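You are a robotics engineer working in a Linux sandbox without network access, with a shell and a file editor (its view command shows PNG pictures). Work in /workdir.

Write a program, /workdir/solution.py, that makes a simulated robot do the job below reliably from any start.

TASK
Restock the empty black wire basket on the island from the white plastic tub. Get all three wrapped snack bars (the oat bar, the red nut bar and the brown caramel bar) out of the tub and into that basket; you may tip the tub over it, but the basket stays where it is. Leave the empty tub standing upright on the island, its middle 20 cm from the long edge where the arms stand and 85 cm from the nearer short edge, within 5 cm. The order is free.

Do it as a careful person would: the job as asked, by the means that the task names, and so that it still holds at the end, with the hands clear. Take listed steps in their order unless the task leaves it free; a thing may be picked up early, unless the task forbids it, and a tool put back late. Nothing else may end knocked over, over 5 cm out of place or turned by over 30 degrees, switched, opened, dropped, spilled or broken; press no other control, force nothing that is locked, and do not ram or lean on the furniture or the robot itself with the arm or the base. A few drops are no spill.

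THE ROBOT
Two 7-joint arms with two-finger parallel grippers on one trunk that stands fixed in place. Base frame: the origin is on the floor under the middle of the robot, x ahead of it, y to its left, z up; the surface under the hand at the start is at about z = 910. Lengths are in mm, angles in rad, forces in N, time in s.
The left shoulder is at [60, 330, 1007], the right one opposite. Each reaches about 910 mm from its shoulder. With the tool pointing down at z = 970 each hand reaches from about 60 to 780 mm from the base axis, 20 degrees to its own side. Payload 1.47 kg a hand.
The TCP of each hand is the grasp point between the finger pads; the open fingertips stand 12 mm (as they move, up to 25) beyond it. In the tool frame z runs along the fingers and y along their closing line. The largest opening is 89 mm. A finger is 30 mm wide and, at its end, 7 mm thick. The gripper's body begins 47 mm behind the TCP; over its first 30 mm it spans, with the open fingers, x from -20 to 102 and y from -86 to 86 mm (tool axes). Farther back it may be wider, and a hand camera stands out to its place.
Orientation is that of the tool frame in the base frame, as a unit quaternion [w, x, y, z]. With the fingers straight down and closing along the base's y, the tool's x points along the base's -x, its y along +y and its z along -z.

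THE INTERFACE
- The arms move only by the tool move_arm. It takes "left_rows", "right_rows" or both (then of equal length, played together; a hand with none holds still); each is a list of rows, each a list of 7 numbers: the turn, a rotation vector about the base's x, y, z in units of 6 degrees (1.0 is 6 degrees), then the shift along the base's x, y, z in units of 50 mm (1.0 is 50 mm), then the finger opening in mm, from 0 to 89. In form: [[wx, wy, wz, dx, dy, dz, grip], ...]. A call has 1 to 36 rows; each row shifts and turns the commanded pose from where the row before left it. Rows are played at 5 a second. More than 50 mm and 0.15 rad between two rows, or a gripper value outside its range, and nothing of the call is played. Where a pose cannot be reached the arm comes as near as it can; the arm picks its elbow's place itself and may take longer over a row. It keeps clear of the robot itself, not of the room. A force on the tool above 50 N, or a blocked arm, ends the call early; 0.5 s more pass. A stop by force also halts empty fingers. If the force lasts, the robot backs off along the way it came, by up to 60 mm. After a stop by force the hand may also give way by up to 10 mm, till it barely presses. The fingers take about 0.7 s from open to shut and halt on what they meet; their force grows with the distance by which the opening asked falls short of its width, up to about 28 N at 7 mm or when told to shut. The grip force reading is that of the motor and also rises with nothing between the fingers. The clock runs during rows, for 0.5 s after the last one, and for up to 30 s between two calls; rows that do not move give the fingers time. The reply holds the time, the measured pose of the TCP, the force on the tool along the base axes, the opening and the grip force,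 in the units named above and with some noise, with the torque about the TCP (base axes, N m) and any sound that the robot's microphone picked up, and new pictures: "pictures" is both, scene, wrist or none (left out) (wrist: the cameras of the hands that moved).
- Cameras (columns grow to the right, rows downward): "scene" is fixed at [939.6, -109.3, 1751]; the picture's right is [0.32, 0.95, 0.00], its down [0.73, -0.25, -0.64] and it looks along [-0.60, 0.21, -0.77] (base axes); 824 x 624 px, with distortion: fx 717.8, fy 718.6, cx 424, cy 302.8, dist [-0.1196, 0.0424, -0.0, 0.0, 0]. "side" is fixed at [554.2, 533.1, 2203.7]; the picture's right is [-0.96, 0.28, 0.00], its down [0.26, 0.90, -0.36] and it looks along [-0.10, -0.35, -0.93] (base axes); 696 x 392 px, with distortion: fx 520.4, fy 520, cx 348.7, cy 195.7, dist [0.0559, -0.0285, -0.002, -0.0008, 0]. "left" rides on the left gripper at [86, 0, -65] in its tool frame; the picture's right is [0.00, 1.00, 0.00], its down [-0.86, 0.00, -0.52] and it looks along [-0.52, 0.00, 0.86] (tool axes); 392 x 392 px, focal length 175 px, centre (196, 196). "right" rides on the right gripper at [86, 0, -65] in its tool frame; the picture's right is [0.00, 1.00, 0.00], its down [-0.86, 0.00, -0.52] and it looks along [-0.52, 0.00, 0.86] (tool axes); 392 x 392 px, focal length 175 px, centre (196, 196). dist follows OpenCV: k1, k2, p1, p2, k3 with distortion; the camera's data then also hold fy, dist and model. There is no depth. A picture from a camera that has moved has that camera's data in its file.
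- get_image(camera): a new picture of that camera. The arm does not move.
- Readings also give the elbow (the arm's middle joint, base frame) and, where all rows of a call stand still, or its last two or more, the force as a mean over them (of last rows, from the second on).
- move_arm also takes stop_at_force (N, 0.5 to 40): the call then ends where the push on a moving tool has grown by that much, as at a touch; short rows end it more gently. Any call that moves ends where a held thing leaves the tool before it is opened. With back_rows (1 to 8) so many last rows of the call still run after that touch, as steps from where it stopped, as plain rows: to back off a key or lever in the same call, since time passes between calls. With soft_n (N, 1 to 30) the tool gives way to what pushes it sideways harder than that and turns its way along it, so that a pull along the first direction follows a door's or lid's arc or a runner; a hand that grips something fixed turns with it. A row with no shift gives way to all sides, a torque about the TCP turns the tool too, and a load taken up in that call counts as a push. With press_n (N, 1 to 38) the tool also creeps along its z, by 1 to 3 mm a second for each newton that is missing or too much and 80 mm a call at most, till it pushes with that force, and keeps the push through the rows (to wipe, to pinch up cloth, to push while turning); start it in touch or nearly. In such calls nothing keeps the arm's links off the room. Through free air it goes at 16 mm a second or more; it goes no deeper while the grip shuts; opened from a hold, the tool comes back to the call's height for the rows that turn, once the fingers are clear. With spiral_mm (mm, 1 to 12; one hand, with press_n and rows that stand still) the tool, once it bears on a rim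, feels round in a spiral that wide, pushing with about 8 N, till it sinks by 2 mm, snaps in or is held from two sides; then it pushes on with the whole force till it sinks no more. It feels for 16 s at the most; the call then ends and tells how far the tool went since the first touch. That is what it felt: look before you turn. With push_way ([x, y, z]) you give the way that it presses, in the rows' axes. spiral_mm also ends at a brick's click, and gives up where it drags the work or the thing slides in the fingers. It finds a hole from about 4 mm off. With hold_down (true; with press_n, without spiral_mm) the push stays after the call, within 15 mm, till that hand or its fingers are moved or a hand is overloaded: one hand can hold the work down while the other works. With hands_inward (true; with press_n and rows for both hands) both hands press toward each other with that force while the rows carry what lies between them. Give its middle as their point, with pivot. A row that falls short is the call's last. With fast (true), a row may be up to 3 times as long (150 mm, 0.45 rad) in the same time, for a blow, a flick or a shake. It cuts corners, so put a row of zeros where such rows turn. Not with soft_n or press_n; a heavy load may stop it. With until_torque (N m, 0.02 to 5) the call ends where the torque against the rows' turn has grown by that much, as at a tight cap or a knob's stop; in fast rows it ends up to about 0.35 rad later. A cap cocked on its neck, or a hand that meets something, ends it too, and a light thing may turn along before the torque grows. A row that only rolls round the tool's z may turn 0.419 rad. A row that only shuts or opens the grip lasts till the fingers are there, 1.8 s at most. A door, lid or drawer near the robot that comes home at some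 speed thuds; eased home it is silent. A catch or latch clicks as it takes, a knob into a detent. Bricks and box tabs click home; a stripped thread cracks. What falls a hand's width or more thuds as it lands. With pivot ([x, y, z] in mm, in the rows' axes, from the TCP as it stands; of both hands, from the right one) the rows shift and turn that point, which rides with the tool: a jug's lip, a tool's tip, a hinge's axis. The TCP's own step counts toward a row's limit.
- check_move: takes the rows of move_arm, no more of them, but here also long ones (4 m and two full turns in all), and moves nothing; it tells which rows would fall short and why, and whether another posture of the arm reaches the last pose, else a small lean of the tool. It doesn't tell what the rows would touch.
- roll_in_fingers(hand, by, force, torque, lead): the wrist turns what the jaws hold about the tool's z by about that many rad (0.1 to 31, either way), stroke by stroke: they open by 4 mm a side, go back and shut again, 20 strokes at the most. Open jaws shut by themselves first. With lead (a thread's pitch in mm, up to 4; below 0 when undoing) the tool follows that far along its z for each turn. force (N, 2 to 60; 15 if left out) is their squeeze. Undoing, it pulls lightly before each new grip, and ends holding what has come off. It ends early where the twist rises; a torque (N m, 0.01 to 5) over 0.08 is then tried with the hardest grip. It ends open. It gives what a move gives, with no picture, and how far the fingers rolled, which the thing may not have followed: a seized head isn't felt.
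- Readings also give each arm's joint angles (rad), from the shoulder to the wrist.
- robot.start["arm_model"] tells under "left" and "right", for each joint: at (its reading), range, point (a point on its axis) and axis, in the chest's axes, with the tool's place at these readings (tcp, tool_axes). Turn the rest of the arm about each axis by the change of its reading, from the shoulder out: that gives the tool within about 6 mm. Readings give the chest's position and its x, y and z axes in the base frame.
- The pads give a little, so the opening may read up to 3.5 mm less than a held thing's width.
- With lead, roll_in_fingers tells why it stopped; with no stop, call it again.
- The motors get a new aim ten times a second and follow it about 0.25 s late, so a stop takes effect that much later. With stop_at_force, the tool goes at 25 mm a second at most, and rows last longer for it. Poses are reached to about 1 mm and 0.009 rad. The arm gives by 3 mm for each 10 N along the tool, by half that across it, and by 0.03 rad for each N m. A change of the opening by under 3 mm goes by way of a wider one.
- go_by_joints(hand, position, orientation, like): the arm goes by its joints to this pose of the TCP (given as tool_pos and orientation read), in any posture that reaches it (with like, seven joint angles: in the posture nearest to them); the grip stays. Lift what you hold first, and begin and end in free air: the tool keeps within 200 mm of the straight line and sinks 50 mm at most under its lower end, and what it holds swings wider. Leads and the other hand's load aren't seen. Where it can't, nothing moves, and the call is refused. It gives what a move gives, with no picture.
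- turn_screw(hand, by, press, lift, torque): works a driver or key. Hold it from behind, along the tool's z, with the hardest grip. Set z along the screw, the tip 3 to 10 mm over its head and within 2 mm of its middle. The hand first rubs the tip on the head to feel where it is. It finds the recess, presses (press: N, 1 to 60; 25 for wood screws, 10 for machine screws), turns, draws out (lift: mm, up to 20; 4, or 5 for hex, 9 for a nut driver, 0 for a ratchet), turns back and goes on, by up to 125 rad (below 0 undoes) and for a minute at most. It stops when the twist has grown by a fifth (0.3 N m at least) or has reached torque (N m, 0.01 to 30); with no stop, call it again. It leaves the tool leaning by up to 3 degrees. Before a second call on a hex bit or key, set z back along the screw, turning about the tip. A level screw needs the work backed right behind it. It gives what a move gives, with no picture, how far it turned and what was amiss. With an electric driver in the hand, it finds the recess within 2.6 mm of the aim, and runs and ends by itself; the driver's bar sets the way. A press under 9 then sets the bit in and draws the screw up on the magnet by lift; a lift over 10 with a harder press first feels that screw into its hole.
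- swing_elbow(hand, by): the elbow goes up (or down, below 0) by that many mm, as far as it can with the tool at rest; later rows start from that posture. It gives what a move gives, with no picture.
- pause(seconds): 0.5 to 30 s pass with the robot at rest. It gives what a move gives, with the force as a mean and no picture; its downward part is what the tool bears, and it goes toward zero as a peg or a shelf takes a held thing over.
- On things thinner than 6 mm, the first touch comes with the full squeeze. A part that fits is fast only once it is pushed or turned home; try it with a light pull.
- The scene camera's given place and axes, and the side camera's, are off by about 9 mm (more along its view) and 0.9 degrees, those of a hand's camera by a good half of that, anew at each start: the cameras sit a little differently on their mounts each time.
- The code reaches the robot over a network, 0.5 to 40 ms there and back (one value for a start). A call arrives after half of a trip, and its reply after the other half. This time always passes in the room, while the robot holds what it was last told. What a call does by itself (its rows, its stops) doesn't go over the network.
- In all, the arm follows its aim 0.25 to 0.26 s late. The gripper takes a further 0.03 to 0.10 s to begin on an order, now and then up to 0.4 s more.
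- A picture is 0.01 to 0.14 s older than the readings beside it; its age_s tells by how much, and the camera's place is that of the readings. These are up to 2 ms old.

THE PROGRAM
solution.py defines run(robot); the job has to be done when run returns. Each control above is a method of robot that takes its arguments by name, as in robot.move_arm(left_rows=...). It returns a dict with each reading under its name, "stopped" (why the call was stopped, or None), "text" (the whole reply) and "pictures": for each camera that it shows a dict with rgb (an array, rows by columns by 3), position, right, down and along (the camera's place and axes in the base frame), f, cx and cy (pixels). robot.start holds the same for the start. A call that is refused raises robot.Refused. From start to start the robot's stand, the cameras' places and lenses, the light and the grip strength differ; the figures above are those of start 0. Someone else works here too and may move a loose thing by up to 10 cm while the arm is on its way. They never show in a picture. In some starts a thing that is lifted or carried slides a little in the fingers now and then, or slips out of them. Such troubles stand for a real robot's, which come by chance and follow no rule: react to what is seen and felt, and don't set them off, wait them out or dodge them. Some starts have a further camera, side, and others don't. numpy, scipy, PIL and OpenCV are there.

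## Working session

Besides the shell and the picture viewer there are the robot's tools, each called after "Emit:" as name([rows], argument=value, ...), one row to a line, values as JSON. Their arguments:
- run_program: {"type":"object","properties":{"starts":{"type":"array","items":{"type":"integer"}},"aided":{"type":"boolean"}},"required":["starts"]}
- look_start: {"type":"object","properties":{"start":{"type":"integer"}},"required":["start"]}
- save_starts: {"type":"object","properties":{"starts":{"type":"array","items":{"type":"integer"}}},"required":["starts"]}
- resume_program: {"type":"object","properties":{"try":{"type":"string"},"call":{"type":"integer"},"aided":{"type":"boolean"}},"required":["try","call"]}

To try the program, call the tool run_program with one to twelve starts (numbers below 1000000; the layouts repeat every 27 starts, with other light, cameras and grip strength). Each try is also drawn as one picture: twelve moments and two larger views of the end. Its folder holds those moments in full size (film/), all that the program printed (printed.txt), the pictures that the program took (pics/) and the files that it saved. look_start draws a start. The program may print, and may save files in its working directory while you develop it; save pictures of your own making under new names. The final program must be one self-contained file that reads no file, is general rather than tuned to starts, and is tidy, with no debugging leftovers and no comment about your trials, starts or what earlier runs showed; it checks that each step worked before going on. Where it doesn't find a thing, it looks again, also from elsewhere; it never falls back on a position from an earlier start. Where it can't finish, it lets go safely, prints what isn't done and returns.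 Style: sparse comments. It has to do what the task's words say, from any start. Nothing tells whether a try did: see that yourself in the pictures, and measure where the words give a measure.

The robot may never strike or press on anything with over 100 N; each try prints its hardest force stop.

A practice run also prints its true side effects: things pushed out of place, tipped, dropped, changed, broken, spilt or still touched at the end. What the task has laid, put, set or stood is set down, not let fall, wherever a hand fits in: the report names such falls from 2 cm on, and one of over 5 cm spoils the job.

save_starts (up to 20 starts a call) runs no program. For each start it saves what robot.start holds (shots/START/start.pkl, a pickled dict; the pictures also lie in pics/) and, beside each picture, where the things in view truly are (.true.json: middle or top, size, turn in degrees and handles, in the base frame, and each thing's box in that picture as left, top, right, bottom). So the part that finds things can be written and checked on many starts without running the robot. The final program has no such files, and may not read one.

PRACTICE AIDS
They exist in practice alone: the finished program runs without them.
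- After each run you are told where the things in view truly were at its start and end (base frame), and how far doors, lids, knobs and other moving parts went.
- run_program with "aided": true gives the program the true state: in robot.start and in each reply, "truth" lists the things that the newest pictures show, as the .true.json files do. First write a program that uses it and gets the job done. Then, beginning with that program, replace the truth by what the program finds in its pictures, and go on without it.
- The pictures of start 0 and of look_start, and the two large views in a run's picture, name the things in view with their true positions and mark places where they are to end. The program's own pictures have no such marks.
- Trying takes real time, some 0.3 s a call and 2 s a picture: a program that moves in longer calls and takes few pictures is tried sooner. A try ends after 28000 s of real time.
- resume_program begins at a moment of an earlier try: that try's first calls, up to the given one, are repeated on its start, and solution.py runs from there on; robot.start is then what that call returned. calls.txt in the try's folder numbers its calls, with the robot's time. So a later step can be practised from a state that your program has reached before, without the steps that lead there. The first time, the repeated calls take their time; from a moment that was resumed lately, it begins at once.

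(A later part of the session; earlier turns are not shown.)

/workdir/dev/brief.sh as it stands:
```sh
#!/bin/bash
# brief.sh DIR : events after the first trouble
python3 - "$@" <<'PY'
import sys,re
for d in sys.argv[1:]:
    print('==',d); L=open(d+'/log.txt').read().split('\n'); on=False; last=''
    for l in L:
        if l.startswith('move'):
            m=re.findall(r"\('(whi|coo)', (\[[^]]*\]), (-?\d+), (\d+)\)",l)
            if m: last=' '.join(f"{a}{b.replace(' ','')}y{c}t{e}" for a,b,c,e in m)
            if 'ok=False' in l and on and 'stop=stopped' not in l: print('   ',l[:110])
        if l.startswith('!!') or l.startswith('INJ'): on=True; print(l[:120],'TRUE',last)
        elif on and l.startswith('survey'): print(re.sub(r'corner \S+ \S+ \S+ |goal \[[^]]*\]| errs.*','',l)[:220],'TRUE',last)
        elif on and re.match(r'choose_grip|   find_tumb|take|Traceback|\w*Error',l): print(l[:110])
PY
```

Emit:
run_program(starts=[54,55,56,57,58,59], aided=true)

```text
start 54: the program ran to its end; ended at 406 s after 130 calls; force stops 0; side effects: sachet box tipped; picture: runs/013_start54/film.png
truly, at the start (base frame, mm): snack bar middle [536.0, -5.0, 924.0], turned 92.0 degrees; cookie basket top [550.0, 300.0, 915.0], turned 90.0 degrees; snack bar middle [568.0, 45.0, 924.0], turned 92.0 degrees; snack bar middle [501.0, 20.0, 924.0], turned 90.0 degrees; white tub middle [549.0, 20.0, 952.0], turned 90.0 degrees; cookie basket middle [550.0, 300.0, 955.0], turned 90.0 degrees
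truly, at the end (base frame, mm): snack bar middle [527.0, 352.0, 925.0], turned -91.0 degrees; cookie basket top [550.0, 300.0, 915.0], turned 90.0 degrees; snack bar middle [572.0, 349.0, 925.0], turned -89.0 degrees; snack bar middle [492.0, 348.0, 925.0], turned -90.0 degrees; white tub middle [543.0, 255.0, 1011.0], turned 90.0 degrees; island snack end top [510.0, -800.0, 910.0], turned 90.0 degrees; cookie basket middle [550.0, 300.0, 955.0], turned 90.0 degrees; wrapped cup sleeve middle [880.0, 290.0, 1187.0], turned 90.0 degrees; wrapped cup sleeve middle [915.0, 400.0, 1195.0], turned 90.0 degrees
the tub slipped out of the fingers
the tub cannot be gripped where it is
the tub cannot be gripped where it is
the tub cannot be gripped where it is
the tub cannot be gripped where it is
the tub cannot be gripped where it is
the tub cannot be gripped where it is
the tub cannot be gripped where it is
the tub cannot be gripped where it is
the tub cannot be gripped where it is
the tub cannot be gripped where it is
the tub cannot be gripped where it is
Not done: the red nut bar is not seen in the basket; the brown caramel bar is not seen in the basket; the oat bar is not seen in the basket; the tub does not stand at its place

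start 55: the program ran to its end; ended at 72 s after 30 calls; force stops 0; side effects: none; picture: runs/013_start55/film.png
truly, at the start (base frame, mm): snack bar middle [586.0, -54.0, 924.0], turned 92.0 degrees; cookie basket top [600.0, 250.0, 915.0], turned 90.0 degrees; snack bar middle [618.0, -5.0, 924.0], turned 92.0 degrees; snack bar middle [551.0, -30.0, 924.0], turned 90.0 degrees; white tub middle [599.0, -30.0, 952.0], turned 90.0 degrees
truly, at the end (base frame, mm): snack bar middle [586.0, 253.0, 959.0], turned 69.0 degrees; cookie basket top [600.0, 251.0, 915.0], turned 90.0 degrees; snack bar middle [617.0, 240.0, 959.0], turned 69.0 degrees; snack bar middle [554.0, 265.0, 959.0], turned 69.0 degrees; white tub middle [595.0, 238.0, 997.0], turned 69.0 degrees; island snack end top [560.0, -850.0, 910.0], turned 90.0 degrees
the tub slipped out of the fingers
Not done: the basket was not found; the red nut bar is not seen in the basket; the brown caramel bar is not seen in the basket; the oat bar is not seen in the basket; the tub does not stand at its place

start 56: the program ran to its end; ended at 178 s after 58 calls; force stops 0; side effects: none; picture: runs/013_start56/film.png
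truly, at the start (base frame, mm): snack bar middle [586.0, -5.0, 924.0], turned 92.0 degrees; cookie basket top [600.0, 300.0, 915.0], turned 90.0 degrees; snack bar middle [618.0, 45.0, 924.0], turned 92.0 degrees; snack bar middle [551.0, 20.0, 924.0], turned 90.0 degrees; white tub middle [599.0, 20.0, 952.0], turned 90.0 degrees; cookie basket middle [600.0, 300.0, 955.0], turned 90.0 degrees
truly, at the end (base frame, mm): snack bar middle [546.0, 103.0, 920.0], turned -88.0 degrees; cookie basket top [600.0, 300.0, 915.0], turned 90.0 degrees; snack bar middle [584.0, 79.0, 920.0], turned -90.0 degrees; snack bar middle [511.0, 84.0, 920.0], turned -88.0 degrees; white tub middle [573.0, -204.0, 952.0], turned 15.0 degrees; island snack end top [560.0, -800.0, 910.0], turned 90.0 degrees
injected spill
the bars on the island cannot be gripped
the bars on the island cannot be gripped
the bars on the island cannot be gripped
the bars on the island cannot be gripped
the bars on the island cannot be gripped
the bars on the island cannot be gripped
the bars on the island cannot be gripped
the bars on the island cannot be gripped
the bars on the island cannot be gripped
the bars on the island cannot be gripped
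the bars on the island cannot be gripped
Not done: the red nut bar is not seen in the basket; the brown caramel bar is not seen in the basket; the oat bar is not seen in the basket

start 57: the program ran to its end; ended at 79 s after 31 calls; force stops 0; side effects: none; picture: runs/013_start57/film.png
truly, at the start (base frame, mm): snack bar middle [536.0, -5.0, 924.0], turned 92.0 degrees; cookie basket top [550.0, 300.0, 915.0], turned 90.0 degrees; snack bar middle [568.0, 45.0, 924.0], turned 92.0 degrees; snack bar middle [501.0, 20.0, 924.0], turned 90.0 degrees; white tub middle [549.0, 20.0, 952.0], turned 90.0 degrees; cookie basket middle [550.0, 300.0, 955.0], turned 90.0 degrees
truly, at the end (base frame, mm): snack bar middle [537.0, 339.0, 925.0], turned -91.0 degrees; cookie basket top [550.0, 300.0, 915.0], turned 90.0 degrees; snack bar middle [574.0, 336.0, 925.0], turned -94.0 degrees; snack bar middle [497.0, 339.0, 925.0], turned -89.0 degrees; white tub middle [520.0, -212.0, 952.0], turned 14.0 degrees; island snack end top [510.0, -800.0, 910.0], turned 90.0 degrees; cookie basket middle [550.0, 300.0, 955.0], turned 90.0 degrees; wrapped cup sleeve middle [880.0, 290.0, 1187.0], turned 90.0 degrees
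The bars are in the basket and the tub stands at its place.

start 58: the program ran to its end; ended at 96 s after 35 calls; force stops 0; side effects: none; picture: runs/013_start58/film.png
truly, at the start (base frame, mm): snack bar middle [586.0, -55.0, 924.0], turned 92.0 degrees; cookie basket top [600.0, 250.0, 915.0], turned 90.0 degrees; snack bar middle [618.0, -5.0, 924.0], turned 92.0 degrees; snack bar middle [551.0, -30.0, 924.0], turned 90.0 degrees; white tub middle [599.0, -30.0, 952.0], turned 90.0 degrees; island snack end top [560.0, -850.0, 910.0], turned 90.0 degrees; cookie basket middle [600.0, 250.0, 955.0], turned 90.0 degrees
truly, at the end (base frame, mm): snack bar middle [584.0, 301.0, 925.0], turned -91.0 degrees; cookie basket top [600.0, 250.0, 915.0], turned 90.0 degrees; snack bar middle [623.0, 293.0, 925.0], turned -94.0 degrees; snack bar middle [545.0, 298.0, 925.0], turned -89.0 degrees; white tub middle [573.0, -257.0, 952.0], turned 14.0 degrees; island snack end top [560.0, -850.0, 910.0], turned 90.0 degrees; cookie basket middle [600.0, 250.0, 955.0], turned 90.0 degrees
the tub is not where it was
The bars are in the basket and the tub stands at its place.

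start 59: the program ran to its end; ended at 108 s after 43 calls; force stops 0; side effects: none; picture: runs/013_start59/film.png
truly, at the start (base frame, mm): snack bar middle [586.0, -4.0, 924.0], turned 92.0 degrees; cookie basket top [600.0, 300.0, 915.0], turned 90.0 degrees; snack bar middle [618.0, 45.0, 924.0], turned 92.0 degrees; snack bar middle [551.0, 20.0, 924.0], turned 90.0 degrees; white tub middle [599.0, 20.0, 952.0], turned 90.0 degrees
truly, at the end (base frame, mm): snack bar middle [577.0, 345.0, 925.0], turned -93.0 degrees; cookie basket top [600.0, 300.0, 915.0], turned 90.0 degrees; snack bar middle [619.0, 333.0, 925.0], turned -91.0 degrees; snack bar middle [537.0, 332.0, 925.0], turned -87.0 degrees; white tub middle [566.0, -213.0, 952.0], turned 15.0 degrees; island snack end top [560.0, -800.0, 910.0], turned 90.0 degrees; cookie basket middle [600.0, 300.0, 955.0], turned 90.0 degrees
no place for the tub is in reach
The bars are in the basket and the tub stands at its place.
```

```bash
cd /workdir; dev/brief.sh runs/013_* | cut -c1-230
```

```text
== runs/013_start54
INJECTED ('leg', 7) TRUE whi[543,255,1011]y90t85 coo[550,300,955]y90t0
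   find_tumbled (538,531,940 y0 t105) q=0.65
survey basket (545,298,910 y91 t0) tub (538,531,940 y0 t105)  bars ['red(485,352,910 y90 t0)', 'bro(570,339,910 y90 t0)', 'oat(525,357,910 y90 t0)'] TRUE whi[543,255,1011]y90t85
choose_grip None cpu0.0
choose_grip None cpu0.1
   find_tumbled (537,529,938 y0 t103) q=0.66
survey basket (546,298,910 y91 t0) tub (537,529,938 y0 t103)  bars ['red(485,352,910 y90 t0)', 'bro(570,339,910 y90 t0)', 'oat(525,352,910 y90 t0)'] TRUE whi[543,255,1011]y90t85 coo[550,300,955]y90t0
choose_grip None cpu0.0
choose_grip None cpu0.2
   find_tumbled (536,529,936 y1 t103) q=0.64
survey basket (546,298,910 y91 t0) tub (536,529,936 y1 t103)  bars ['red(485,352,910 y90 t0)', 'bro(570,339,910 y90 t0)', 'oat(525,357,910 y90 t0)'] TRUE whi[543,255,1011]y90t85
choose_grip None cpu0.0
choose_grip None cpu0.2
   find_tumbled (538,530,941 y0 t105) q=0.65
survey basket (545,298,910 y91 t0) tub (538,530,941 y0 t105)  bars ['red(485,352,910 y90 t0)', 'bro(570,339,910 y90 t0)', 'oat(525,354,910 y90 t0)'] TRUE whi[543,255,1011]y90t85 coo[550,300,955]y90t0
choose_grip None cpu0.0
choose_grip None cpu0.1
   find_tumbled (548,524,933 y-1 t99) q=0.60
survey basket (545,298,910 y91 t0) tub (548,524,933 y-1 t99)  bars ['red(485,352,910 y90 t0)', 'bro(567,339,910 y90 t0)', 'oat(525,357,910 y90 t0)'] TRUE whi[543,255,1011]y90t85
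choose_grip None cpu0.0
choose_grip None cpu0.2
   find_tumbled (561,528,939 y-0 t103) q=0.66
survey basket (546,298,910 y91 t0) tub (561,528,939 y-0 t103)  bars ['red(485,352,910 y90 t0)', 'bro(570,339,910 y90 t0)', 'oat(525,357,910 y90 t0)'] TRUE whi[543,255,1011]y90t85 coo[550,300,955]y90t0
choose_grip None cpu0.0
choose_grip None cpu0.2
   find_tumbled (536,529,937 y0 t103) q=0.62
survey basket (546,298,910 y91 t0) tub (536,529,937 y0 t103)  bars ['red(485,352,910 y90 t0)', 'bro(570,339,910 y90 t0)', 'oat(525,352,910 y90 t0)'] TRUE whi[543,255,1011]y90t85
choose_grip None cpu0.0
choose_grip None cpu0.2
   find_tumbled (536,530,941 y0 t105) q=0.67
survey basket (545,298,910 y91 t0) tub (536,530,941 y0 t105)  bars ['red(485,352,910 y90 t0)', 'bro(570,339,910 y90 t0)', 'oat(525,357,910 y90 t0)'] TRUE whi[543,255,1011]y90t85 coo[550,300,955]y90t0
choose_grip None cpu0.0
choose_grip None cpu0.1
   find_tumbled (537,530,941 y0 t104) q=0.66
survey basket (546,298,910 y91 t0) tub (537,530,941 y0 t104)  bars ['red(485,352,910 y90 t0)', 'bro(570,339,910 y90 t0)', 'oat(525,354,910 y90 t0)'] TRUE whi[543,255,1011]y90t85
choose_grip None cpu0.0
choose_grip None cpu0.1
   find_tumbled (538,530,941 y0 t104) q=0.66
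survey basket (546,298,910 y91 t0) tub (538,530,941 y0 t104)  bars ['red(485,352,910 y90 t0)', 'bro(570,339,910 y90 t0)', 'oat(525,357,910 y90 t0)'] TRUE whi[543,255,1011]y90t85 coo[550,300,955]y90t0
choose_grip None cpu0.0
choose_grip None cpu0.1
   find_tumbled (536,529,937 y1 t103) q=0.65
survey basket (546,299,910 y91 t0) tub (536,529,937 y1 t103)  bars ['red(485,352,910 y90 t0)', 'bro(567,339,910 y90 t0)', 'oat(525,354,910 y90 t0)'] TRUE whi[543,255,1011]y90t85
choose_grip None cpu0.0
choose_grip None cpu0.1
   find_tumbled (537,529,937 y1 t103) q=0.65
survey basket (546,299,910 y91 t0) tub (537,529,937 y1 t103)  bars ['red(485,352,910 y90 t0)', 'bro(567,339,910 y90 t0)', 'oat(525,357,910 y90 t0)'] TRUE whi[543,255,1011]y90t85 coo[550,300,955]y90t0
== runs/013_start55
INJECTED ('leg', 6) TRUE whi[595,238,997]y69t29 coo[600,251,955]y90t0
!! survey NotFound('the basket was not found') TRUE whi[595,238,997]y69t29
== runs/013_start56
INJECTED ('spill', -40, -270, 4) TRUE whi[563,-58,1025]y90t2
survey basket (602,303,910 y90 t0) tub (574,-200,910 y14 t0)  bars ['red(511,82,910 y90 t0)', 'bro(583,77,910 y90 t0)', 'oat(545,100,910 y96 t0)'] TRUE whi[573,-204,952]y15t0 coo[600,300,955]y90t0
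!! part_bars Trouble('the bars on the island cannot be gripped') TRUE whi[573,-204,952]y15t0 coo[600,300,955]y90t0
!! fetch_bar Trouble('the bars on the island cannot be gripped') TRUE whi[573,-204,952]y15t0 coo[600,300,955]y90t0
survey basket (601,303,910 y90 t0) tub (573,-200,910 y14 t0)  bars ['red(511,82,910 y90 t0)', 'bro(583,77,910 y90 t0)', 'oat(545,100,910 y96 t0)'] TRUE whi[573,-204,952]y15t0
!! part_bars Trouble('the bars on the island cannot be gripped') TRUE whi[573,-204,952]y15t0
!! fetch_bar Trouble('the bars on the island cannot be gripped') TRUE whi[573,-204,952]y15t0
survey basket (602,303,910 y90 t0) tub (574,-200,910 y14 t0)  bars ['red(511,82,910 y90 t0)', 'bro(583,77,910 y90 t0)', 'oat(545,100,910 y90 t0)'] TRUE whi[573,-204,952]y15t0 coo[600,300,955]y90t0
!! part_bars Trouble('the bars on the island cannot be gripped') TRUE whi[573,-204,952]y15t0 coo[600,300,955]y90t0
!! fetch_bar Trouble('the bars on the island cannot be gripped') TRUE whi[573,-204,952]y15t0 coo[600,300,955]y90t0
survey basket (602,303,910 y90 t0) tub (573,-200,910 y14 t0)  bars ['red(511,82,910 y90 t0)', 'bro(583,77,910 y90 t0)', 'oat(545,100,910 y96 t0)'] TRUE whi[573,-204,952]y15t0
!! part_bars Trouble('the bars on the island cannot be gripped') TRUE whi[573,-204,952]y15t0
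!! fetch_bar Trouble('the bars on the island cannot be gripped') TRUE whi[573,-204,952]y15t0
survey basket (601,303,910 y90 t0) tub (573,-200,910 y14 t0)  bars ['red(511,82,910 y90 t0)', 'bro(583,77,910 y90 t0)', 'oat(545,100,910 y96 t0)'] TRUE whi[573,-204,952]y15t0 coo[600,300,955]y90t0
!! part_bars Trouble('the bars on the island cannot be gripped') TRUE whi[573,-204,952]y15t0 coo[600,300,955]y90t0
!! fetch_bar Trouble('the bars on the island cannot be gripped') TRUE whi[573,-204,952]y15t0 coo[600,300,955]y90t0
survey basket (602,303,910 y90 t0) tub (573,-200,910 y14 t0)  bars ['red(511,82,910 y90 t0)', 'bro(583,77,910 y90 t0)', 'oat(545,100,910 y96 t0)'] TRUE whi[573,-204,952]y15t0
!! part_bars Trouble('the bars on the island cannot be gripped') TRUE whi[573,-204,952]y15t0
!! fetch_bar Trouble('the bars on the island cannot be gripped') TRUE whi[573,-204,952]y15t0
survey basket (602,303,910 y90 t0) tub (573,-200,910 y14 t0)  bars ['red(511,82,910 y90 t0)', 'bro(583,77,910 y90 t0)', 'oat(545,100,910 y96 t0)'] TRUE whi[573,-204,952]y15t0 coo[600,300,955]y90t0
!! part_bars Trouble('the bars on the island cannot be gripped') TRUE whi[573,-204,952]y15t0 coo[600,300,955]y90t0
!! fetch_bar Trouble('the bars on the island cannot be gripped') TRUE whi[573,-204,952]y15t0 coo[600,300,955]y90t0
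survey basket (602,303,910 y90 t0) tub (573,-200,910 y14 t0)  bars ['red(511,82,910 y90 t0)', 'bro(583,77,910 y90 t0)', 'oat(545,100,910 y96 t0)'] TRUE whi[573,-204,952]y15t0
!! part_bars Trouble('the bars on the island cannot be gripped') TRUE whi[573,-204,952]y15t0
!! fetch_bar Trouble('the bars on the island cannot be gripped') TRUE whi[573,-204,952]y15t0
survey basket (602,303,910 y90 t0) tub (573,-200,910 y14 t0)  bars ['red(511,82,910 y90 t0)', 'bro(583,77,910 y90 t0)', 'oat(545,100,910 y96 t0)'] TRUE whi[573,-204,952]y15t0 coo[600,300,955]y90t0
!! part_bars Trouble('the bars on the island cannot be gripped') TRUE whi[573,-204,952]y15t0 coo[600,300,955]y90t0
!! fetch_bar Trouble('the bars on the island cannot be gripped') TRUE whi[573,-204,952]y15t0 coo[600,300,955]y90t0
survey basket (602,303,910 y90 t0) tub (573,-200,910 y14 t0)  bars ['red(511,82,910 y90 t0)', 'bro(583,77,910 y90 t0)', 'oat(545,100,910 y96 t0)'] TRUE whi[573,-204,952]y15t0
!! part_bars Trouble('the bars on the island cannot be gripped') TRUE whi[573,-204,952]y15t0
!! fetch_bar Trouble('the bars on the island cannot be gripped') TRUE whi[573,-204,952]y15t0
survey basket (602,303,910 y90 t0) tub (574,-200,910 y14 t0)  bars ['red(511,82,910 y90 t0)', 'bro(583,77,910 y90 t0)', 'oat(545,100,910 y90 t0)'] TRUE whi[573,-204,952]y15t0 coo[600,300,955]y90t0
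!! part_bars Trouble('the bars on the island cannot be gripped') TRUE whi[573,-204,952]y15t0 coo[600,300,955]y90t0
!! fetch_bar Trouble('the bars on the island cannot be gripped') TRUE whi[573,-204,952]y15t0 coo[600,300,955]y90t0
survey basket (602,303,910 y90 t0) tub (573,-198,910 y15 t0)  bars ['red(511,82,910 y90 t0)', 'bro(583,77,910 y90 t0)', 'oat(545,100,910 y96 t0)'] TRUE whi[573,-204,952]y15t0
== runs/013_start57
INJECTED ('wrong', 'basket', -40, 60) TRUE whi[549,20,952]y90t0
choose_grip (-96,0,58 y-92 t159) 50 cpu0.0
take None tub (548,20,910 y90 t0) cpu1.7
survey basket (547,300,910 y91 t0) tub (518,-210,910 y14 t0)  bars ['red(489,333,910 y90 t0)', 'bro(569,331,910 y90 t0)', 'oat(532,333,910 y90 t0)'] TRUE whi[520,-212,952]y14t0 coo[550,300,955]y90t0
== runs/013_start58
INJECTED ('wrong', 'tub', -50, -50) TRUE whi[599,-30,952]y90t0
choose_grip (-96,0,58 y-92 t159) 50 cpu0.0
!! take Trouble('the tub is not where it was') TRUE whi[599,-30,952]y90t0
    move #6 t=22.1 left (501,-187,1096 y-2 t159) want (492,-189,1141 y-1 t159) ok=False w=50.1 F=[-0.7, 0.9, -0.1]
survey basket (601,251,910 y90 t0) tub (598,-29,910 y89 t0)  bars ['red(551,-28,910 y90 t0)', 'bro(616,-8,910 y96 t0)', 'oat(586,-51,910 y90 t0)'] TRUE whi[599,-30,952]y90t0 coo[600,250,955]y90t0
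choose_grip (-96,0,58 y-92 t159) 50 cpu0.0
take None tub (600,-31,911 y90 t0) cpu2.0
survey basket (602,250,910 y90 t0) tub (574,-252,910 y14 t0)  bars ['red(542,297,910 y90 t0)', 'bro(619,290,910 y84 t0)', 'oat(582,297,910 y90 t0)'] TRUE whi[573,-257,952]y14t0 coo[600,250,955]y90t0
== runs/013_start59
```

```bash
cd /workdir; ls; ls dev; ls runs | tail -30; cat build.sh; wc -l dev/p*.py
```

```text
build.sh
dev
log.txt
mont.py
pics
runs
shots
solution.py
start0
tab.py
base.py
brief.sh
camfing.pkl
camtrue.pkl
chk.py
debug.py
e1.py
e2.py
e3.py
e4.py
inject.py
old
p0_head.py
p1_vision.py
p2_motion.py
p3_task.py
t1.py
t10.py
t11.py
t12.py
t13.py
t2.py
t3.py
t4.py
t5.py
t6.py
t7.py
t8.py
t9.py
trk.py
util.py
008_start27
008_start28
008_start29
008_start30
008_start31
008_start32
009_start23
009_start28
009_start29
009_start32
010_start41
011_start40
011_start42
011_start43
011_start44
011_start45
012_start46
012_start47
012_start48
012_start49
012_start50
012_start51
012_start52
012_start53
013_start54
013_start55
013_start56
013_start57
013_start58
013_start59
#!/bin/bash
# build.sh [extra files]: solution.py from the parts
cd /workdir; cat dev/p0_head.py dev/p1_vision.py dev/p2_motion.py dev/p3_task.py "$@" > solution.py; python3 -c "import solution" && wc -l solution.py
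  104 dev/p0_head.py
  305 dev/p1_vision.py
  197 dev/p2_motion.py
  424 dev/p3_task.py
 1030 total
```

```bash
cd /workdir; cat dev/p0_head.py dev/p1_vision.py
```

```text
"""Tips the snack bars from the tub into the wire basket and stands the empty tub at its place."""
import itertools

import cv2
import numpy as np
from scipy.spatial.transform import Rotation

TABLE = 910.0
TUB = np.array([200.0, 150.0, 85.0])
BASKET = np.array([260.0, 220.0, 90.0])
BAR = np.array([125.0, 34.0, 21.0])
BAR_HUES = {"red nut bar": (-0.5, 0.14), "brown caramel bar": (0.14, 0.62), "oat bar": (0.62, 1.3)}
DRAFT = 5.0
FROM_LONG_EDGE, FROM_SHORT_EDGE = 200.0, 850.0
RNG = np.random.default_rng(0)


# ---------------------------------------------------------------- geometry (4x4 poses, mm, degrees)

def twist(d):
    """Poses from rows of [shift, rotation vector]."""
    d = np.asarray(d, float)
    out = np.zeros(d.shape[:-1] + (4, 4))
    out[..., :3, :3] = Rotation.from_rotvec(np.radians(d[..., 3:])).as_matrix()
    out[..., :3, 3] = d[..., :3]
    out[..., 3, 3] = 1
    return out


def shift(x, y, z):
    return twist([x, y, z, 0, 0, 0])


def turn(axis, angle):
    return twist([0, 0, 0] + [angle * (a == axis) for a in "xyz"])


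def standing(x, y, yaw, lift=0.0):
    return twist([x, y, TABLE + lift, 0, 0, yaw])


def inv(pose):
    return np.linalg.inv(pose)


def place(pose, points):
    return np.asarray(points) @ np.swapaxes(pose[..., :3, :3], -1, -2) + (
        pose[..., None, :3, 3] if np.ndim(points) > 1 else pose[..., :3, 3])


def yaw_of(pose):
    return np.degrees(np.arctan2(pose[1, 0], pose[0, 0]))


def tilt_of(pose):
    return np.degrees(np.arccos(np.clip(pose[2, 2], -1, 1)))


def wrap(angle, period=360.0):
    return (angle + period / 2) % period - period / 2


def spin(a, b):
    return Rotation.from_matrix(b[:3, :3] @ a[:3, :3].T).as_rotvec(degrees=True)


def gap(a, b):
    """Distance and angle between two poses."""
    return np.linalg.norm(a[:3, 3] - b[:3, 3]), np.linalg.norm(spin(a, b))


def between(a, b, count):
    """Poses along the straight way from a (left out) to b."""
    part = np.arange(1, count + 1)[:, None] / count
    out = twist(part * np.r_[0, 0, 0, spin(a, b)]) @ a
    out[:, :3, 3] = a[:3, 3] + part * (b[:3, 3] - a[:3, 3])
    return out


def ring(length, width, radius, z, step):
    """Points, tangents and outward normals round a rounded rectangle."""
    points, normals = [], []
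    for k in range(4):
        n = np.array([np.cos(k * np.pi / 2), np.sin(k * np.pi / 2), 0]).round()
        t = np.array([-n[1], n[0], 0])
        out, along = (length / 2, width / 2) if k % 2 == 0 else (width / 2, length / 2)
        count = int(np.ceil(2 * (along - radius) / step))
        for s in (np.arange(count) + 0.5) / count * 2 - 1:
            points.append(n * out + t * s * (along - radius))
            normals.append(n)
        count = int(np.ceil(2 * radius / step))
        for a in (np.arange(count) + 0.5) / count * np.pi / 2:
            normals.append(n * np.cos(a) + t * np.sin(a))
            points.append(n * (out - radius) + t * (along - radius) + radius * normals[-1])
    normals = np.array(normals)
    return np.array(points) + [0, 0, z], np.cross([0, 0, 1], normals), normals


def grid(*axes):
    return np.array(list(itertools.product(*axes)), float)

TUB_OUTLINE = np.r_[ring(*TUB[:2], 12, TUB[2], 25)[0], ring(*TUB[:2] - 18, 12, 0, 25)[0]]



# ---------------------------------------------------------------- pictures

def blur(image, sigma):
    return cv2.GaussianBlur(image, (0, 0), sigma)


def sample(image, u, v):
    return cv2.remap(image, u.astype(np.float32), v.astype(np.float32), cv2.INTER_LINEAR)


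def hand_hulls(tool, opening):
    """Convex parts of the hand that its own camera sees."""
    hulls, inner = [grid([-45, 30], [-70, 70], [-62, -40])], opening / 2
    for side in (-1, 1):
        tip = grid([-19, 19], [inner - 5, inner + 13], [30 - opening * 0.14])
        root = grid([-22, 22], [inner - 5, inner + 32], [-18])
        links = grid([-22, 22], [0, inner + 55], [-55])
        hulls += [np.r_[tip, root] * [1, side, 1], np.r_[root, links] * [1, side, 1]]
    return [place(tool, hull) for hull in hulls]


def edge_hulls(corner):
    """Strips over the island's edges, which could pass for those of a tub."""
    strips = [grid([-7, 7], [y, y - 150], [0]) for y in range(0, -1200, -150)]
    strips += [grid([x, x + 150], [-7, 7], [0]) for x in range(0, 600, 150)]
    return [place(corner, strip) for strip in strips]


class View:
    """A picture with its camera, its oriented edges and its pale and dark regions, less what is hidden."""

    def __init__(self, picture, error, hidden=()):
        self.rgb = np.asarray(picture["rgb"], np.float32)[..., :3]
        self.axes = np.array([picture[k] for k in ("right", "down", "along")], float)
        self.eye = np.array(picture["position"], float) + np.asarray(error) @ self.axes
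        self.focal = np.array([picture["f"], picture.get("fy", picture["f"])], float)
        self.centre = np.array([picture["cx"], picture["cy"]], float) - 0.5
        self.dist = picture.get("dist")
        self.free = np.ones(self.rgb.shape[:2], np.float32)
        for corners in hidden:
            u, v, depth = self.project(corners)
            if depth.min() > 5:
                cv2.fillConvexPoly(self.free, cv2.convexHull(np.c_[u, v].astype(np.int32)), 0)
        soft = blur(self.rgb, 0.7)
        lit = soft[self.free > 0]
        level = lit.mean(1)
        low, high = np.percentile(level, [72, 92])
        self.white = np.median(lit[(level >= low) & (level <= high)], 0)
        self.tone = soft / np.maximum(self.white, 1)
        self.thin = self._thin_edges()
        self.maps = {}

    def _thin_edges(self):
        light = np.log(self.tone.mean(2) + 0.15)
        tint = blur(np.log((self.tone[..., 2] + 0.2) / (self.tone[..., 0] + 0.2)), 0.9) * 2.5
        slopes = [cv2.Sobel(c, cv2.CV_32F, 1, 0) / 8 + 1j * cv2.Sobel(c, cv2.CV_32F, 0, 1) / 8
                  for c in (light, tint)]
        double = sum(g * g for g in slopes)
        size = np.sqrt(np.abs(double)).astype(np.float32)
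        across = np.exp(0.5j * np.angle(double))
        v, u = np.indices(size.shape)
        crest = size >= np.maximum(sample(size, u + across.real, v + across.imag),
                                   sample(size, u - across.real, v - across.imag))
        floor = max(0.018, 4 * np.percentile(size, 35))
        field = crest * self.free * size ** 2 / (size ** 2 + floor ** 2) * across ** 2
        return np.dstack([field.real, field.imag]).astype(np.float32)

    def features(self, sigma):
        if sigma not in self.maps:
            edges = blur(self.thin, sigma) * np.float32(sigma * 2.5)
            edges /= np.maximum(1, np.linalg.norm(edges, axis=2, keepdims=True)) ** 0.7
            paleness = blur(np.minimum(self.tone.min(2), 0.65), 0.5 * sigma)
            self.maps[sigma] = np.dstack([edges, paleness, self.free])
        return self.maps[sigma]

    def project(self, points):
        local = (points - self.eye).astype(np.float32) @ self.axes.T.astype(np.float32)
        depth = np.maximum(local[..., 2], 5)
        x, y = local[..., 0] / depth, local[..., 1] / depth
        if self.dist is not None:
            k1, k2, p1, p2, k3 = (float(k) for k in self.dist)
            x, y = np.clip(x, -1.2, 1.2), np.clip(y, -1.2, 1.2)
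            r = x * x + y * y
            grow = 1 + r * (k1 + r * (k2 + r * k3))
            x, y = (x * grow + 2 * p1 * x * y + p2 * (r + 2 * x * x),
                    y * grow + 2 * p2 * x * y + p1 * (r + 2 * y * y))
        u = np.where(local[..., 2] > 5, x * float(self.focal[0]) + float(self.centre[0]), -1e4)
        return u, y * float(self.focal[1]) + float(self.centre[1]), depth


# ---------------------------------------------------------------- shapes and their fit

class Shape:
    """Edge points with tangents, and patches that look paler (1) or darker (-1) than a level."""

    def __init__(self, points, tangents, patches=None, shades=1.0, level=0.42):
        self.points, self.tangents = points, tangents
        self.patches, self.shades, self.level = patches, shades, level

    def weights(self, eyes):
        return np.ones((len(eyes), len(self.points)))

    def match(self, view, poses, slack):
        """For each pose: how well the part in view fits, and how large a part that is."""
        if len(poses) > 4000:
            parts = [self.match(view, poses[i:i + 4000], slack) for i in range(0, len(poses), 4000)]
            return np.concatenate(parts, 1)
        distance = np.linalg.norm(poses[:, :3, 3].mean(0) + [0, 0, 50] - view.eye)
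        maps = view.features(2 ** int(np.clip(np.round(np.log2(slack * view.focal[0] / distance)), 0, 4)))
        u, v, depth = view.project(place(poses, self.points))
        u2, v2, _ = view.project(place(poses, self.points + 2 * self.tangents))
        du, dv = u2 - u, v2 - v
        seen = sample(maps, u, v)
        length = np.hypot(du, dv) + 1e-3
        along = (seen[..., 0] * (dv * dv - du * du) - seen[..., 1] * 2 * du * dv) / length ** 2
        eyes = np.einsum("mi,mij->mj", view.eye - poses[:, :3, 3], poses[:, :3, :3])
        weight = self.weights(eyes) * seen[..., 3] * np.minimum(length * depth / (2 * view.focal[0]), 1)
        quality = (weight * np.maximum(along, -0.3)).sum(1) / (weight.sum(1) + 1e-3)
        if self.patches is not None:
            seen = sample(maps, *view.project(place(poses, self.patches))[:2])
            shade = np.clip(2.2 * (seen[..., 2] / self.level - 1), -1, 1)
            agree = (shade * self.shades * seen[..., 3]).sum(1) / (seen[..., 3].sum(1) + 1)
            quality += 0.4 * (agree - 0.8)
        return np.array([quality, weight.sum(1) / len(self.points)])

    def score(self, views, poses, slack):
        matches = (self.match(view, poses, slack) for view in views)
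        return sum((quality - 0.15) * np.sqrt(part) for quality, part in matches)

    def quality(self, views, pose):
        quality, part = np.array([self.match(view, pose[None], 3)[:, 0] for view in views]).T
        return (quality * part).sum() / max(part.sum(), 0.2)


def rim_rings(step):
    return ring(TUB[0] + 3, TUB[1] + 1.5, 14, TUB[2], step), ring(TUB[0] - 8, TUB[1] - 9.5, 8.5, TUB[2], step)


class TubShape(Shape):
    def __init__(self, step, patches=None, level=0.42):
        outer, inner = rim_rings(step)
        foot = ring(TUB[0] - 21, TUB[1] - 21, 12, 0, step)
        posts = grid([-1, 1], [-1, 1], np.arange(10, 80, step))
        self.signs = posts[:, :2]
        inset = 13.5 - posts[:, 2:] * np.tan(np.radians(DRAFT))
        upright = np.c_[self.signs * (TUB[:2] / 2 - inset), posts[:, 2]]
        slope = np.c_[self.signs * np.tan(np.radians(DRAFT)), np.ones(len(posts))]
        self.walls = outer[2], foot[2]
        self.rings = outer[0], inner[0], foot[0]
        super().__init__(np.r_[outer[0], inner[0], foot[0], upright], np.r_[outer[1], inner[1], foot[1], slope],
                         patches, 1.0, level)

    def weights(self, eyes):
        above = np.clip(2.5 * (eyes[:, 2:] - TUB[2]) / np.linalg.norm(eyes, axis=1, keepdims=True), 0, 1)
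        below = eyes[:, 2:] < 0
        rise = np.tan(np.radians(DRAFT)) * eyes[:, 2:]
        outer, inner, foot = self.rings
        faces_rim = eyes @ self.walls[0].T - (outer * self.walls[0]).sum(1) + 9 > rise
        faces_foot = eyes @ self.walls[1].T - (foot * self.walls[1]).sum(1) > rise
        faces = eyes[:, None, :2] * self.signs - (TUB[:2] / 2 - 9) > rise[..., None]
        return np.c_[np.maximum(above, faces_rim), above * np.ones(len(inner)), 0.5 * (below | faces_foot),
                     0.5 * (faces[..., 0] != faces[..., 1])]


def basket_shape(step):
    rings = [ring(257, 217, 12, 86, step), ring(248, 208, 12, 47, step), ring(242, 202, 12, 6, step)]
    floor = grid([-95, -45, 45, 95], [-78, -26, 26, 78], [5])
    return Shape(*np.concatenate(rings, 1)[:2], floor, -1.0)


def corner_shape():
    """The island's corner: its short edge along x, its long edge along -y."""
    short, long = grid(np.arange(15, 420, 15), [0], [0]), grid([0], -np.arange(15, 900, 20), [0])
    inward = np.r_[np.tile([0, -14, 0], (len(short), 1)), np.tile([14, 0, 0], (len(long), 1))]
    points = np.r_[short, long]
    return Shape(points, np.abs(inward[:, [1, 0, 2]]) / 14, np.r_[points + inward, points - inward],
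                 np.repeat([1, -1], len(points)))


def finger_shape():
    """The outline of the wide open fingers, as the hand's camera sees it."""
    lines = [((-14, 43.4, 11), (14, 43.4, 11), 8), ((15, 45, 12), (15, 49.5, 12), 6),
             ((-15, 43.4, 10), (-15, 43.4, -22), 8), ((15, 50, 11), (15, 50, 0), 6)]
    points = np.concatenate([np.linspace(a, b, n) for a, b, n in lines])
    tangents = np.concatenate([np.tile(np.abs(np.sign(np.subtract(b, a))), (n, 1)) for a, b, n in lines])
    pads = grid([-11, 0, 11], [-43.4, 43.4], [-15, -4, 7])
    return Shape(np.r_[points, points * [1, -1, 1]], np.r_[tangents, tangents], pads, -1.0)


FINGER_SHAPE = finger_shape()
RIM_SHAPE = Shape(*np.concatenate(rim_rings(2.5), 1)[:2])
HELD_SHAPE = TubShape(6)
TUB_SHAPES = [TubShape(step, ring(TUB[0] - 2.5, TUB[1] - 4, 11, TUB[2], 2 * step)[0]) for step in (30, 6)]
TUMBLED_SHAPES = [TubShape(step, grid([-78, -26, 26, 78], [-54, 0, 54], [12, 73]), 0.2) for step in (30, 6)]
BASKET_SHAPES = basket_shape(40), basket_shape(12)
CORNER_SHAPES = (corner_shape(),) * 2
FLAT = np.array([1, 1, 0, 0, 0, 1.0])


def climb(score, spread, slacks, count=160):
    """Evolution search for the twist that scores best, from blurred edges to sharp ones."""
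    live = np.flatnonzero(spread)
    mean, cover = np.zeros(len(live)), np.diag(np.asarray(spread, float)[live] ** 2)
    tried = np.zeros((count, 6))
    for slack in slacks:
        tried[:, live] = RNG.multivariate_normal(mean, cover, count)
        best = tried[np.argsort(-score(tried, slack))[:count // 8]][:, live]
        cover = 0.35 * cover + 0.65 * (best - mean).T @ (best - mean) / len(best)
        mean = best.mean(0)
    tried[0, live] = mean
    return tried[0]


def refine(shape, views, pose, spread, slacks=(6, 6, 4, 3, 2, 2, 1.2, 1.2, 1.2, 1.2)):
    pivot = shift(*place(pose, [0, 0, 60]))
    local = inv(pivot) @ pose
    step = climb(lambda d, slack: shape.score(views, pivot @ twist(d) @ local, slack), spread, slacks)
    return pivot @ twist(step) @ local


def best_of(shapes, views, guesses, spread, keep):
    """Refines the best few distinct guesses; gives the best pose and its quality."""
    order = np.argsort(-shapes[0].score(views, guesses, 8))[:40 * keep]
    outlines = np.sort(place(guesses[order], grid([-90, 90], [-70, 70], [85])), 1)
    chosen = []
    for k, outline in enumerate(outlines):
        if len(chosen) < keep and all(np.abs(outline - outlines[c]).max() > 20 for c in chosen):
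            chosen.append(k)
    rough = np.array([refine(shapes[0], views, guesses[order[k]], spread, (8, 8, 6, 4, 4, 3, 2, 2)) for k in chosen])
    rough = rough[np.argsort(-shapes[1].score(views, rough, 2))[:1 + keep // 10]]
    fine = np.array([refine(shapes[1], views, pose, spread / 2.5, (3, 3, 2, 2) + (1.2,) * 6) for pose in rough])
    pose = fine[np.argmax(shapes[1].score(views, fine, 1.2))]
    return pose, shapes[1].quality(views, pose)


def find_standing(shapes, views, middle, reach, yaws=range(0, 180, 10)):
    xs, ys = (np.arange(m - r, m + r + 1, 14) for m, r in zip(middle, reach))
    guesses = twist(grid(xs, ys, [TABLE], [0], [0], yaws))
    return best_of(shapes, views, guesses, FLAT * [7, 7, 0, 0, 0, 4], 4)


def find_tumbled(views, middle):
    """The tub near this place, leaning or lying on a side."""
    axes = [np.array([1, 0, 0]), np.array([0, 1, 0])]
    leans = twist([[0, 0, 0, *(axis * tilt)] for axis in axes for tilt in np.arange(10, 100, 12.5)])
    poses = (twist(grid([0], [0], [0], [0], [0], range(0, 360, 15)))[:, None] @ leans).reshape(-1, 4, 4)
    corners = place(poses, TUB_OUTLINE)
    poses[:, :3, 3] = np.c_[-corners[..., :2].mean(1), TABLE + 6 - corners[..., 2].min(1)]
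    xs, ys = (np.arange(m - 154, m + 155, 22) for m in middle)
    guesses = (twist(grid(xs, ys, [0], [0], [0], [0]))[:, None] @ poses).reshape(-1, 4, 4)
    return best_of(TUMBLED_SHAPES, views, guesses, np.array([9, 9, 9, 5, 5, 6.0]), 20)


def camera_error(sights, spread, sharpest):
    """How far a camera is off its given place, in its own axes, from (view, shape, known pose) triples."""
    def score(d, slack):
        fit = sum(shape.score([view], twist(np.c_[-d[:, :3] @ view.axes, d[:, 3:]]) @ pose, slack)
                  for view, shape, pose in sights)
        return fit - 0.005 * ((d[:, :3] / spread) ** 2).sum(1)
    slacks = sharpest * np.array([8, 6, 4, 4, 3, 2, 2, 1, 1, 1, 1, 1])
    tries = np.array([climb(score, np.r_[spread, 0, 0, 0], slacks, 320) for _ in range(3)])
    return tries[np.argmax(score(tries, sharpest)), :3]


def track_held(near, far, tool, grip):
    """The tub's pose in the tool frame; a pinched wall can only slide and turn between the pads."""
    def score(d, slack):
        poses = tool @ twist(d) @ grip
        return (RIM_SHAPE.match(near, poses, 0.7 * slack)[0] + HELD_SHAPE.score([far], poses, 2 * slack)
                - 0.002 * ((d / [15, 1, 30, 1, 3, 1]) ** 2).sum(1))
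    slides = grid(range(-39, 28, 3), [0], range(-12, 52, 3), [0], [0], [0])
    tries = [np.zeros(6)]
    for base in (np.zeros(6), slides[np.argmax(score(slides, 2))]):
        spread = [2, 0.5, 3, 0.5, 1.5, 0.5]
        tries.append(base + climb(lambda d, slack: score(base + d, slack), spread, (2, 2, 2, 1, 1, 1, 1, 1)))
    return twist(tries[np.argmax(score(np.array(tries), 1) + [0.04, 0, 0])]) @ grip


def find_bars(views, frame, low, high):
    """The pose of each bar that shows in this rectangle of a frame on the island."""
    cell = 2.5
    xs, ys = np.arange(low[0], high[0], cell), np.arange(low[1], high[1], cell)
    plane = place(frame, np.dstack([*np.meshgrid(xs, ys), np.full((len(ys), len(xs)), BAR[2] - 2)]))
    offsets = np.dstack(np.meshgrid(*[np.arange(-30, 31) * cell] * 2))
    stencils = {}
    for yaw in range(0, 180, 6):
        outside = (np.abs(offsets @ turn("z", yaw)[:2, :2]) - BAR[:2] / 2).max(2)
        body, fringe = outside < -1, (outside > 2) & (outside < 10)
        stencils[yaw] = (body / body.sum() - 0.5 * fringe / fringe.sum()).astype(np.float32)
    found, best = {}, dict.fromkeys(BAR_HUES, 0.2)
    for view in views:
        u, v, _ = view.project(plane)
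        red, green, blue = np.moveaxis(sample(view.tone, u, v), 2, 0) + 0.02
        vivid = (blue < 0.8 * red) & (red - blue > 0.07) & (sample(view.free, u, v) > 0.9)
        hue = (green - blue) / np.maximum(red - blue, 0.01)
        for name, (least, most) in BAR_HUES.items():
            mask = (vivid & (hue > least) & (hue <= most)).astype(np.float32)
            if mask.sum() < 60:
                continue
            for yaw, stencil in stencils.items():
                _, fit, _, (i, j) = cv2.minMaxLoc(cv2.filter2D(mask, -1, stencil, borderType=cv2.BORDER_CONSTANT))
                if fit > best[name]:
                    best[name], found[name] = fit, frame @ twist([xs[i], ys[j], 0, 0, 0, yaw])
    return found
```

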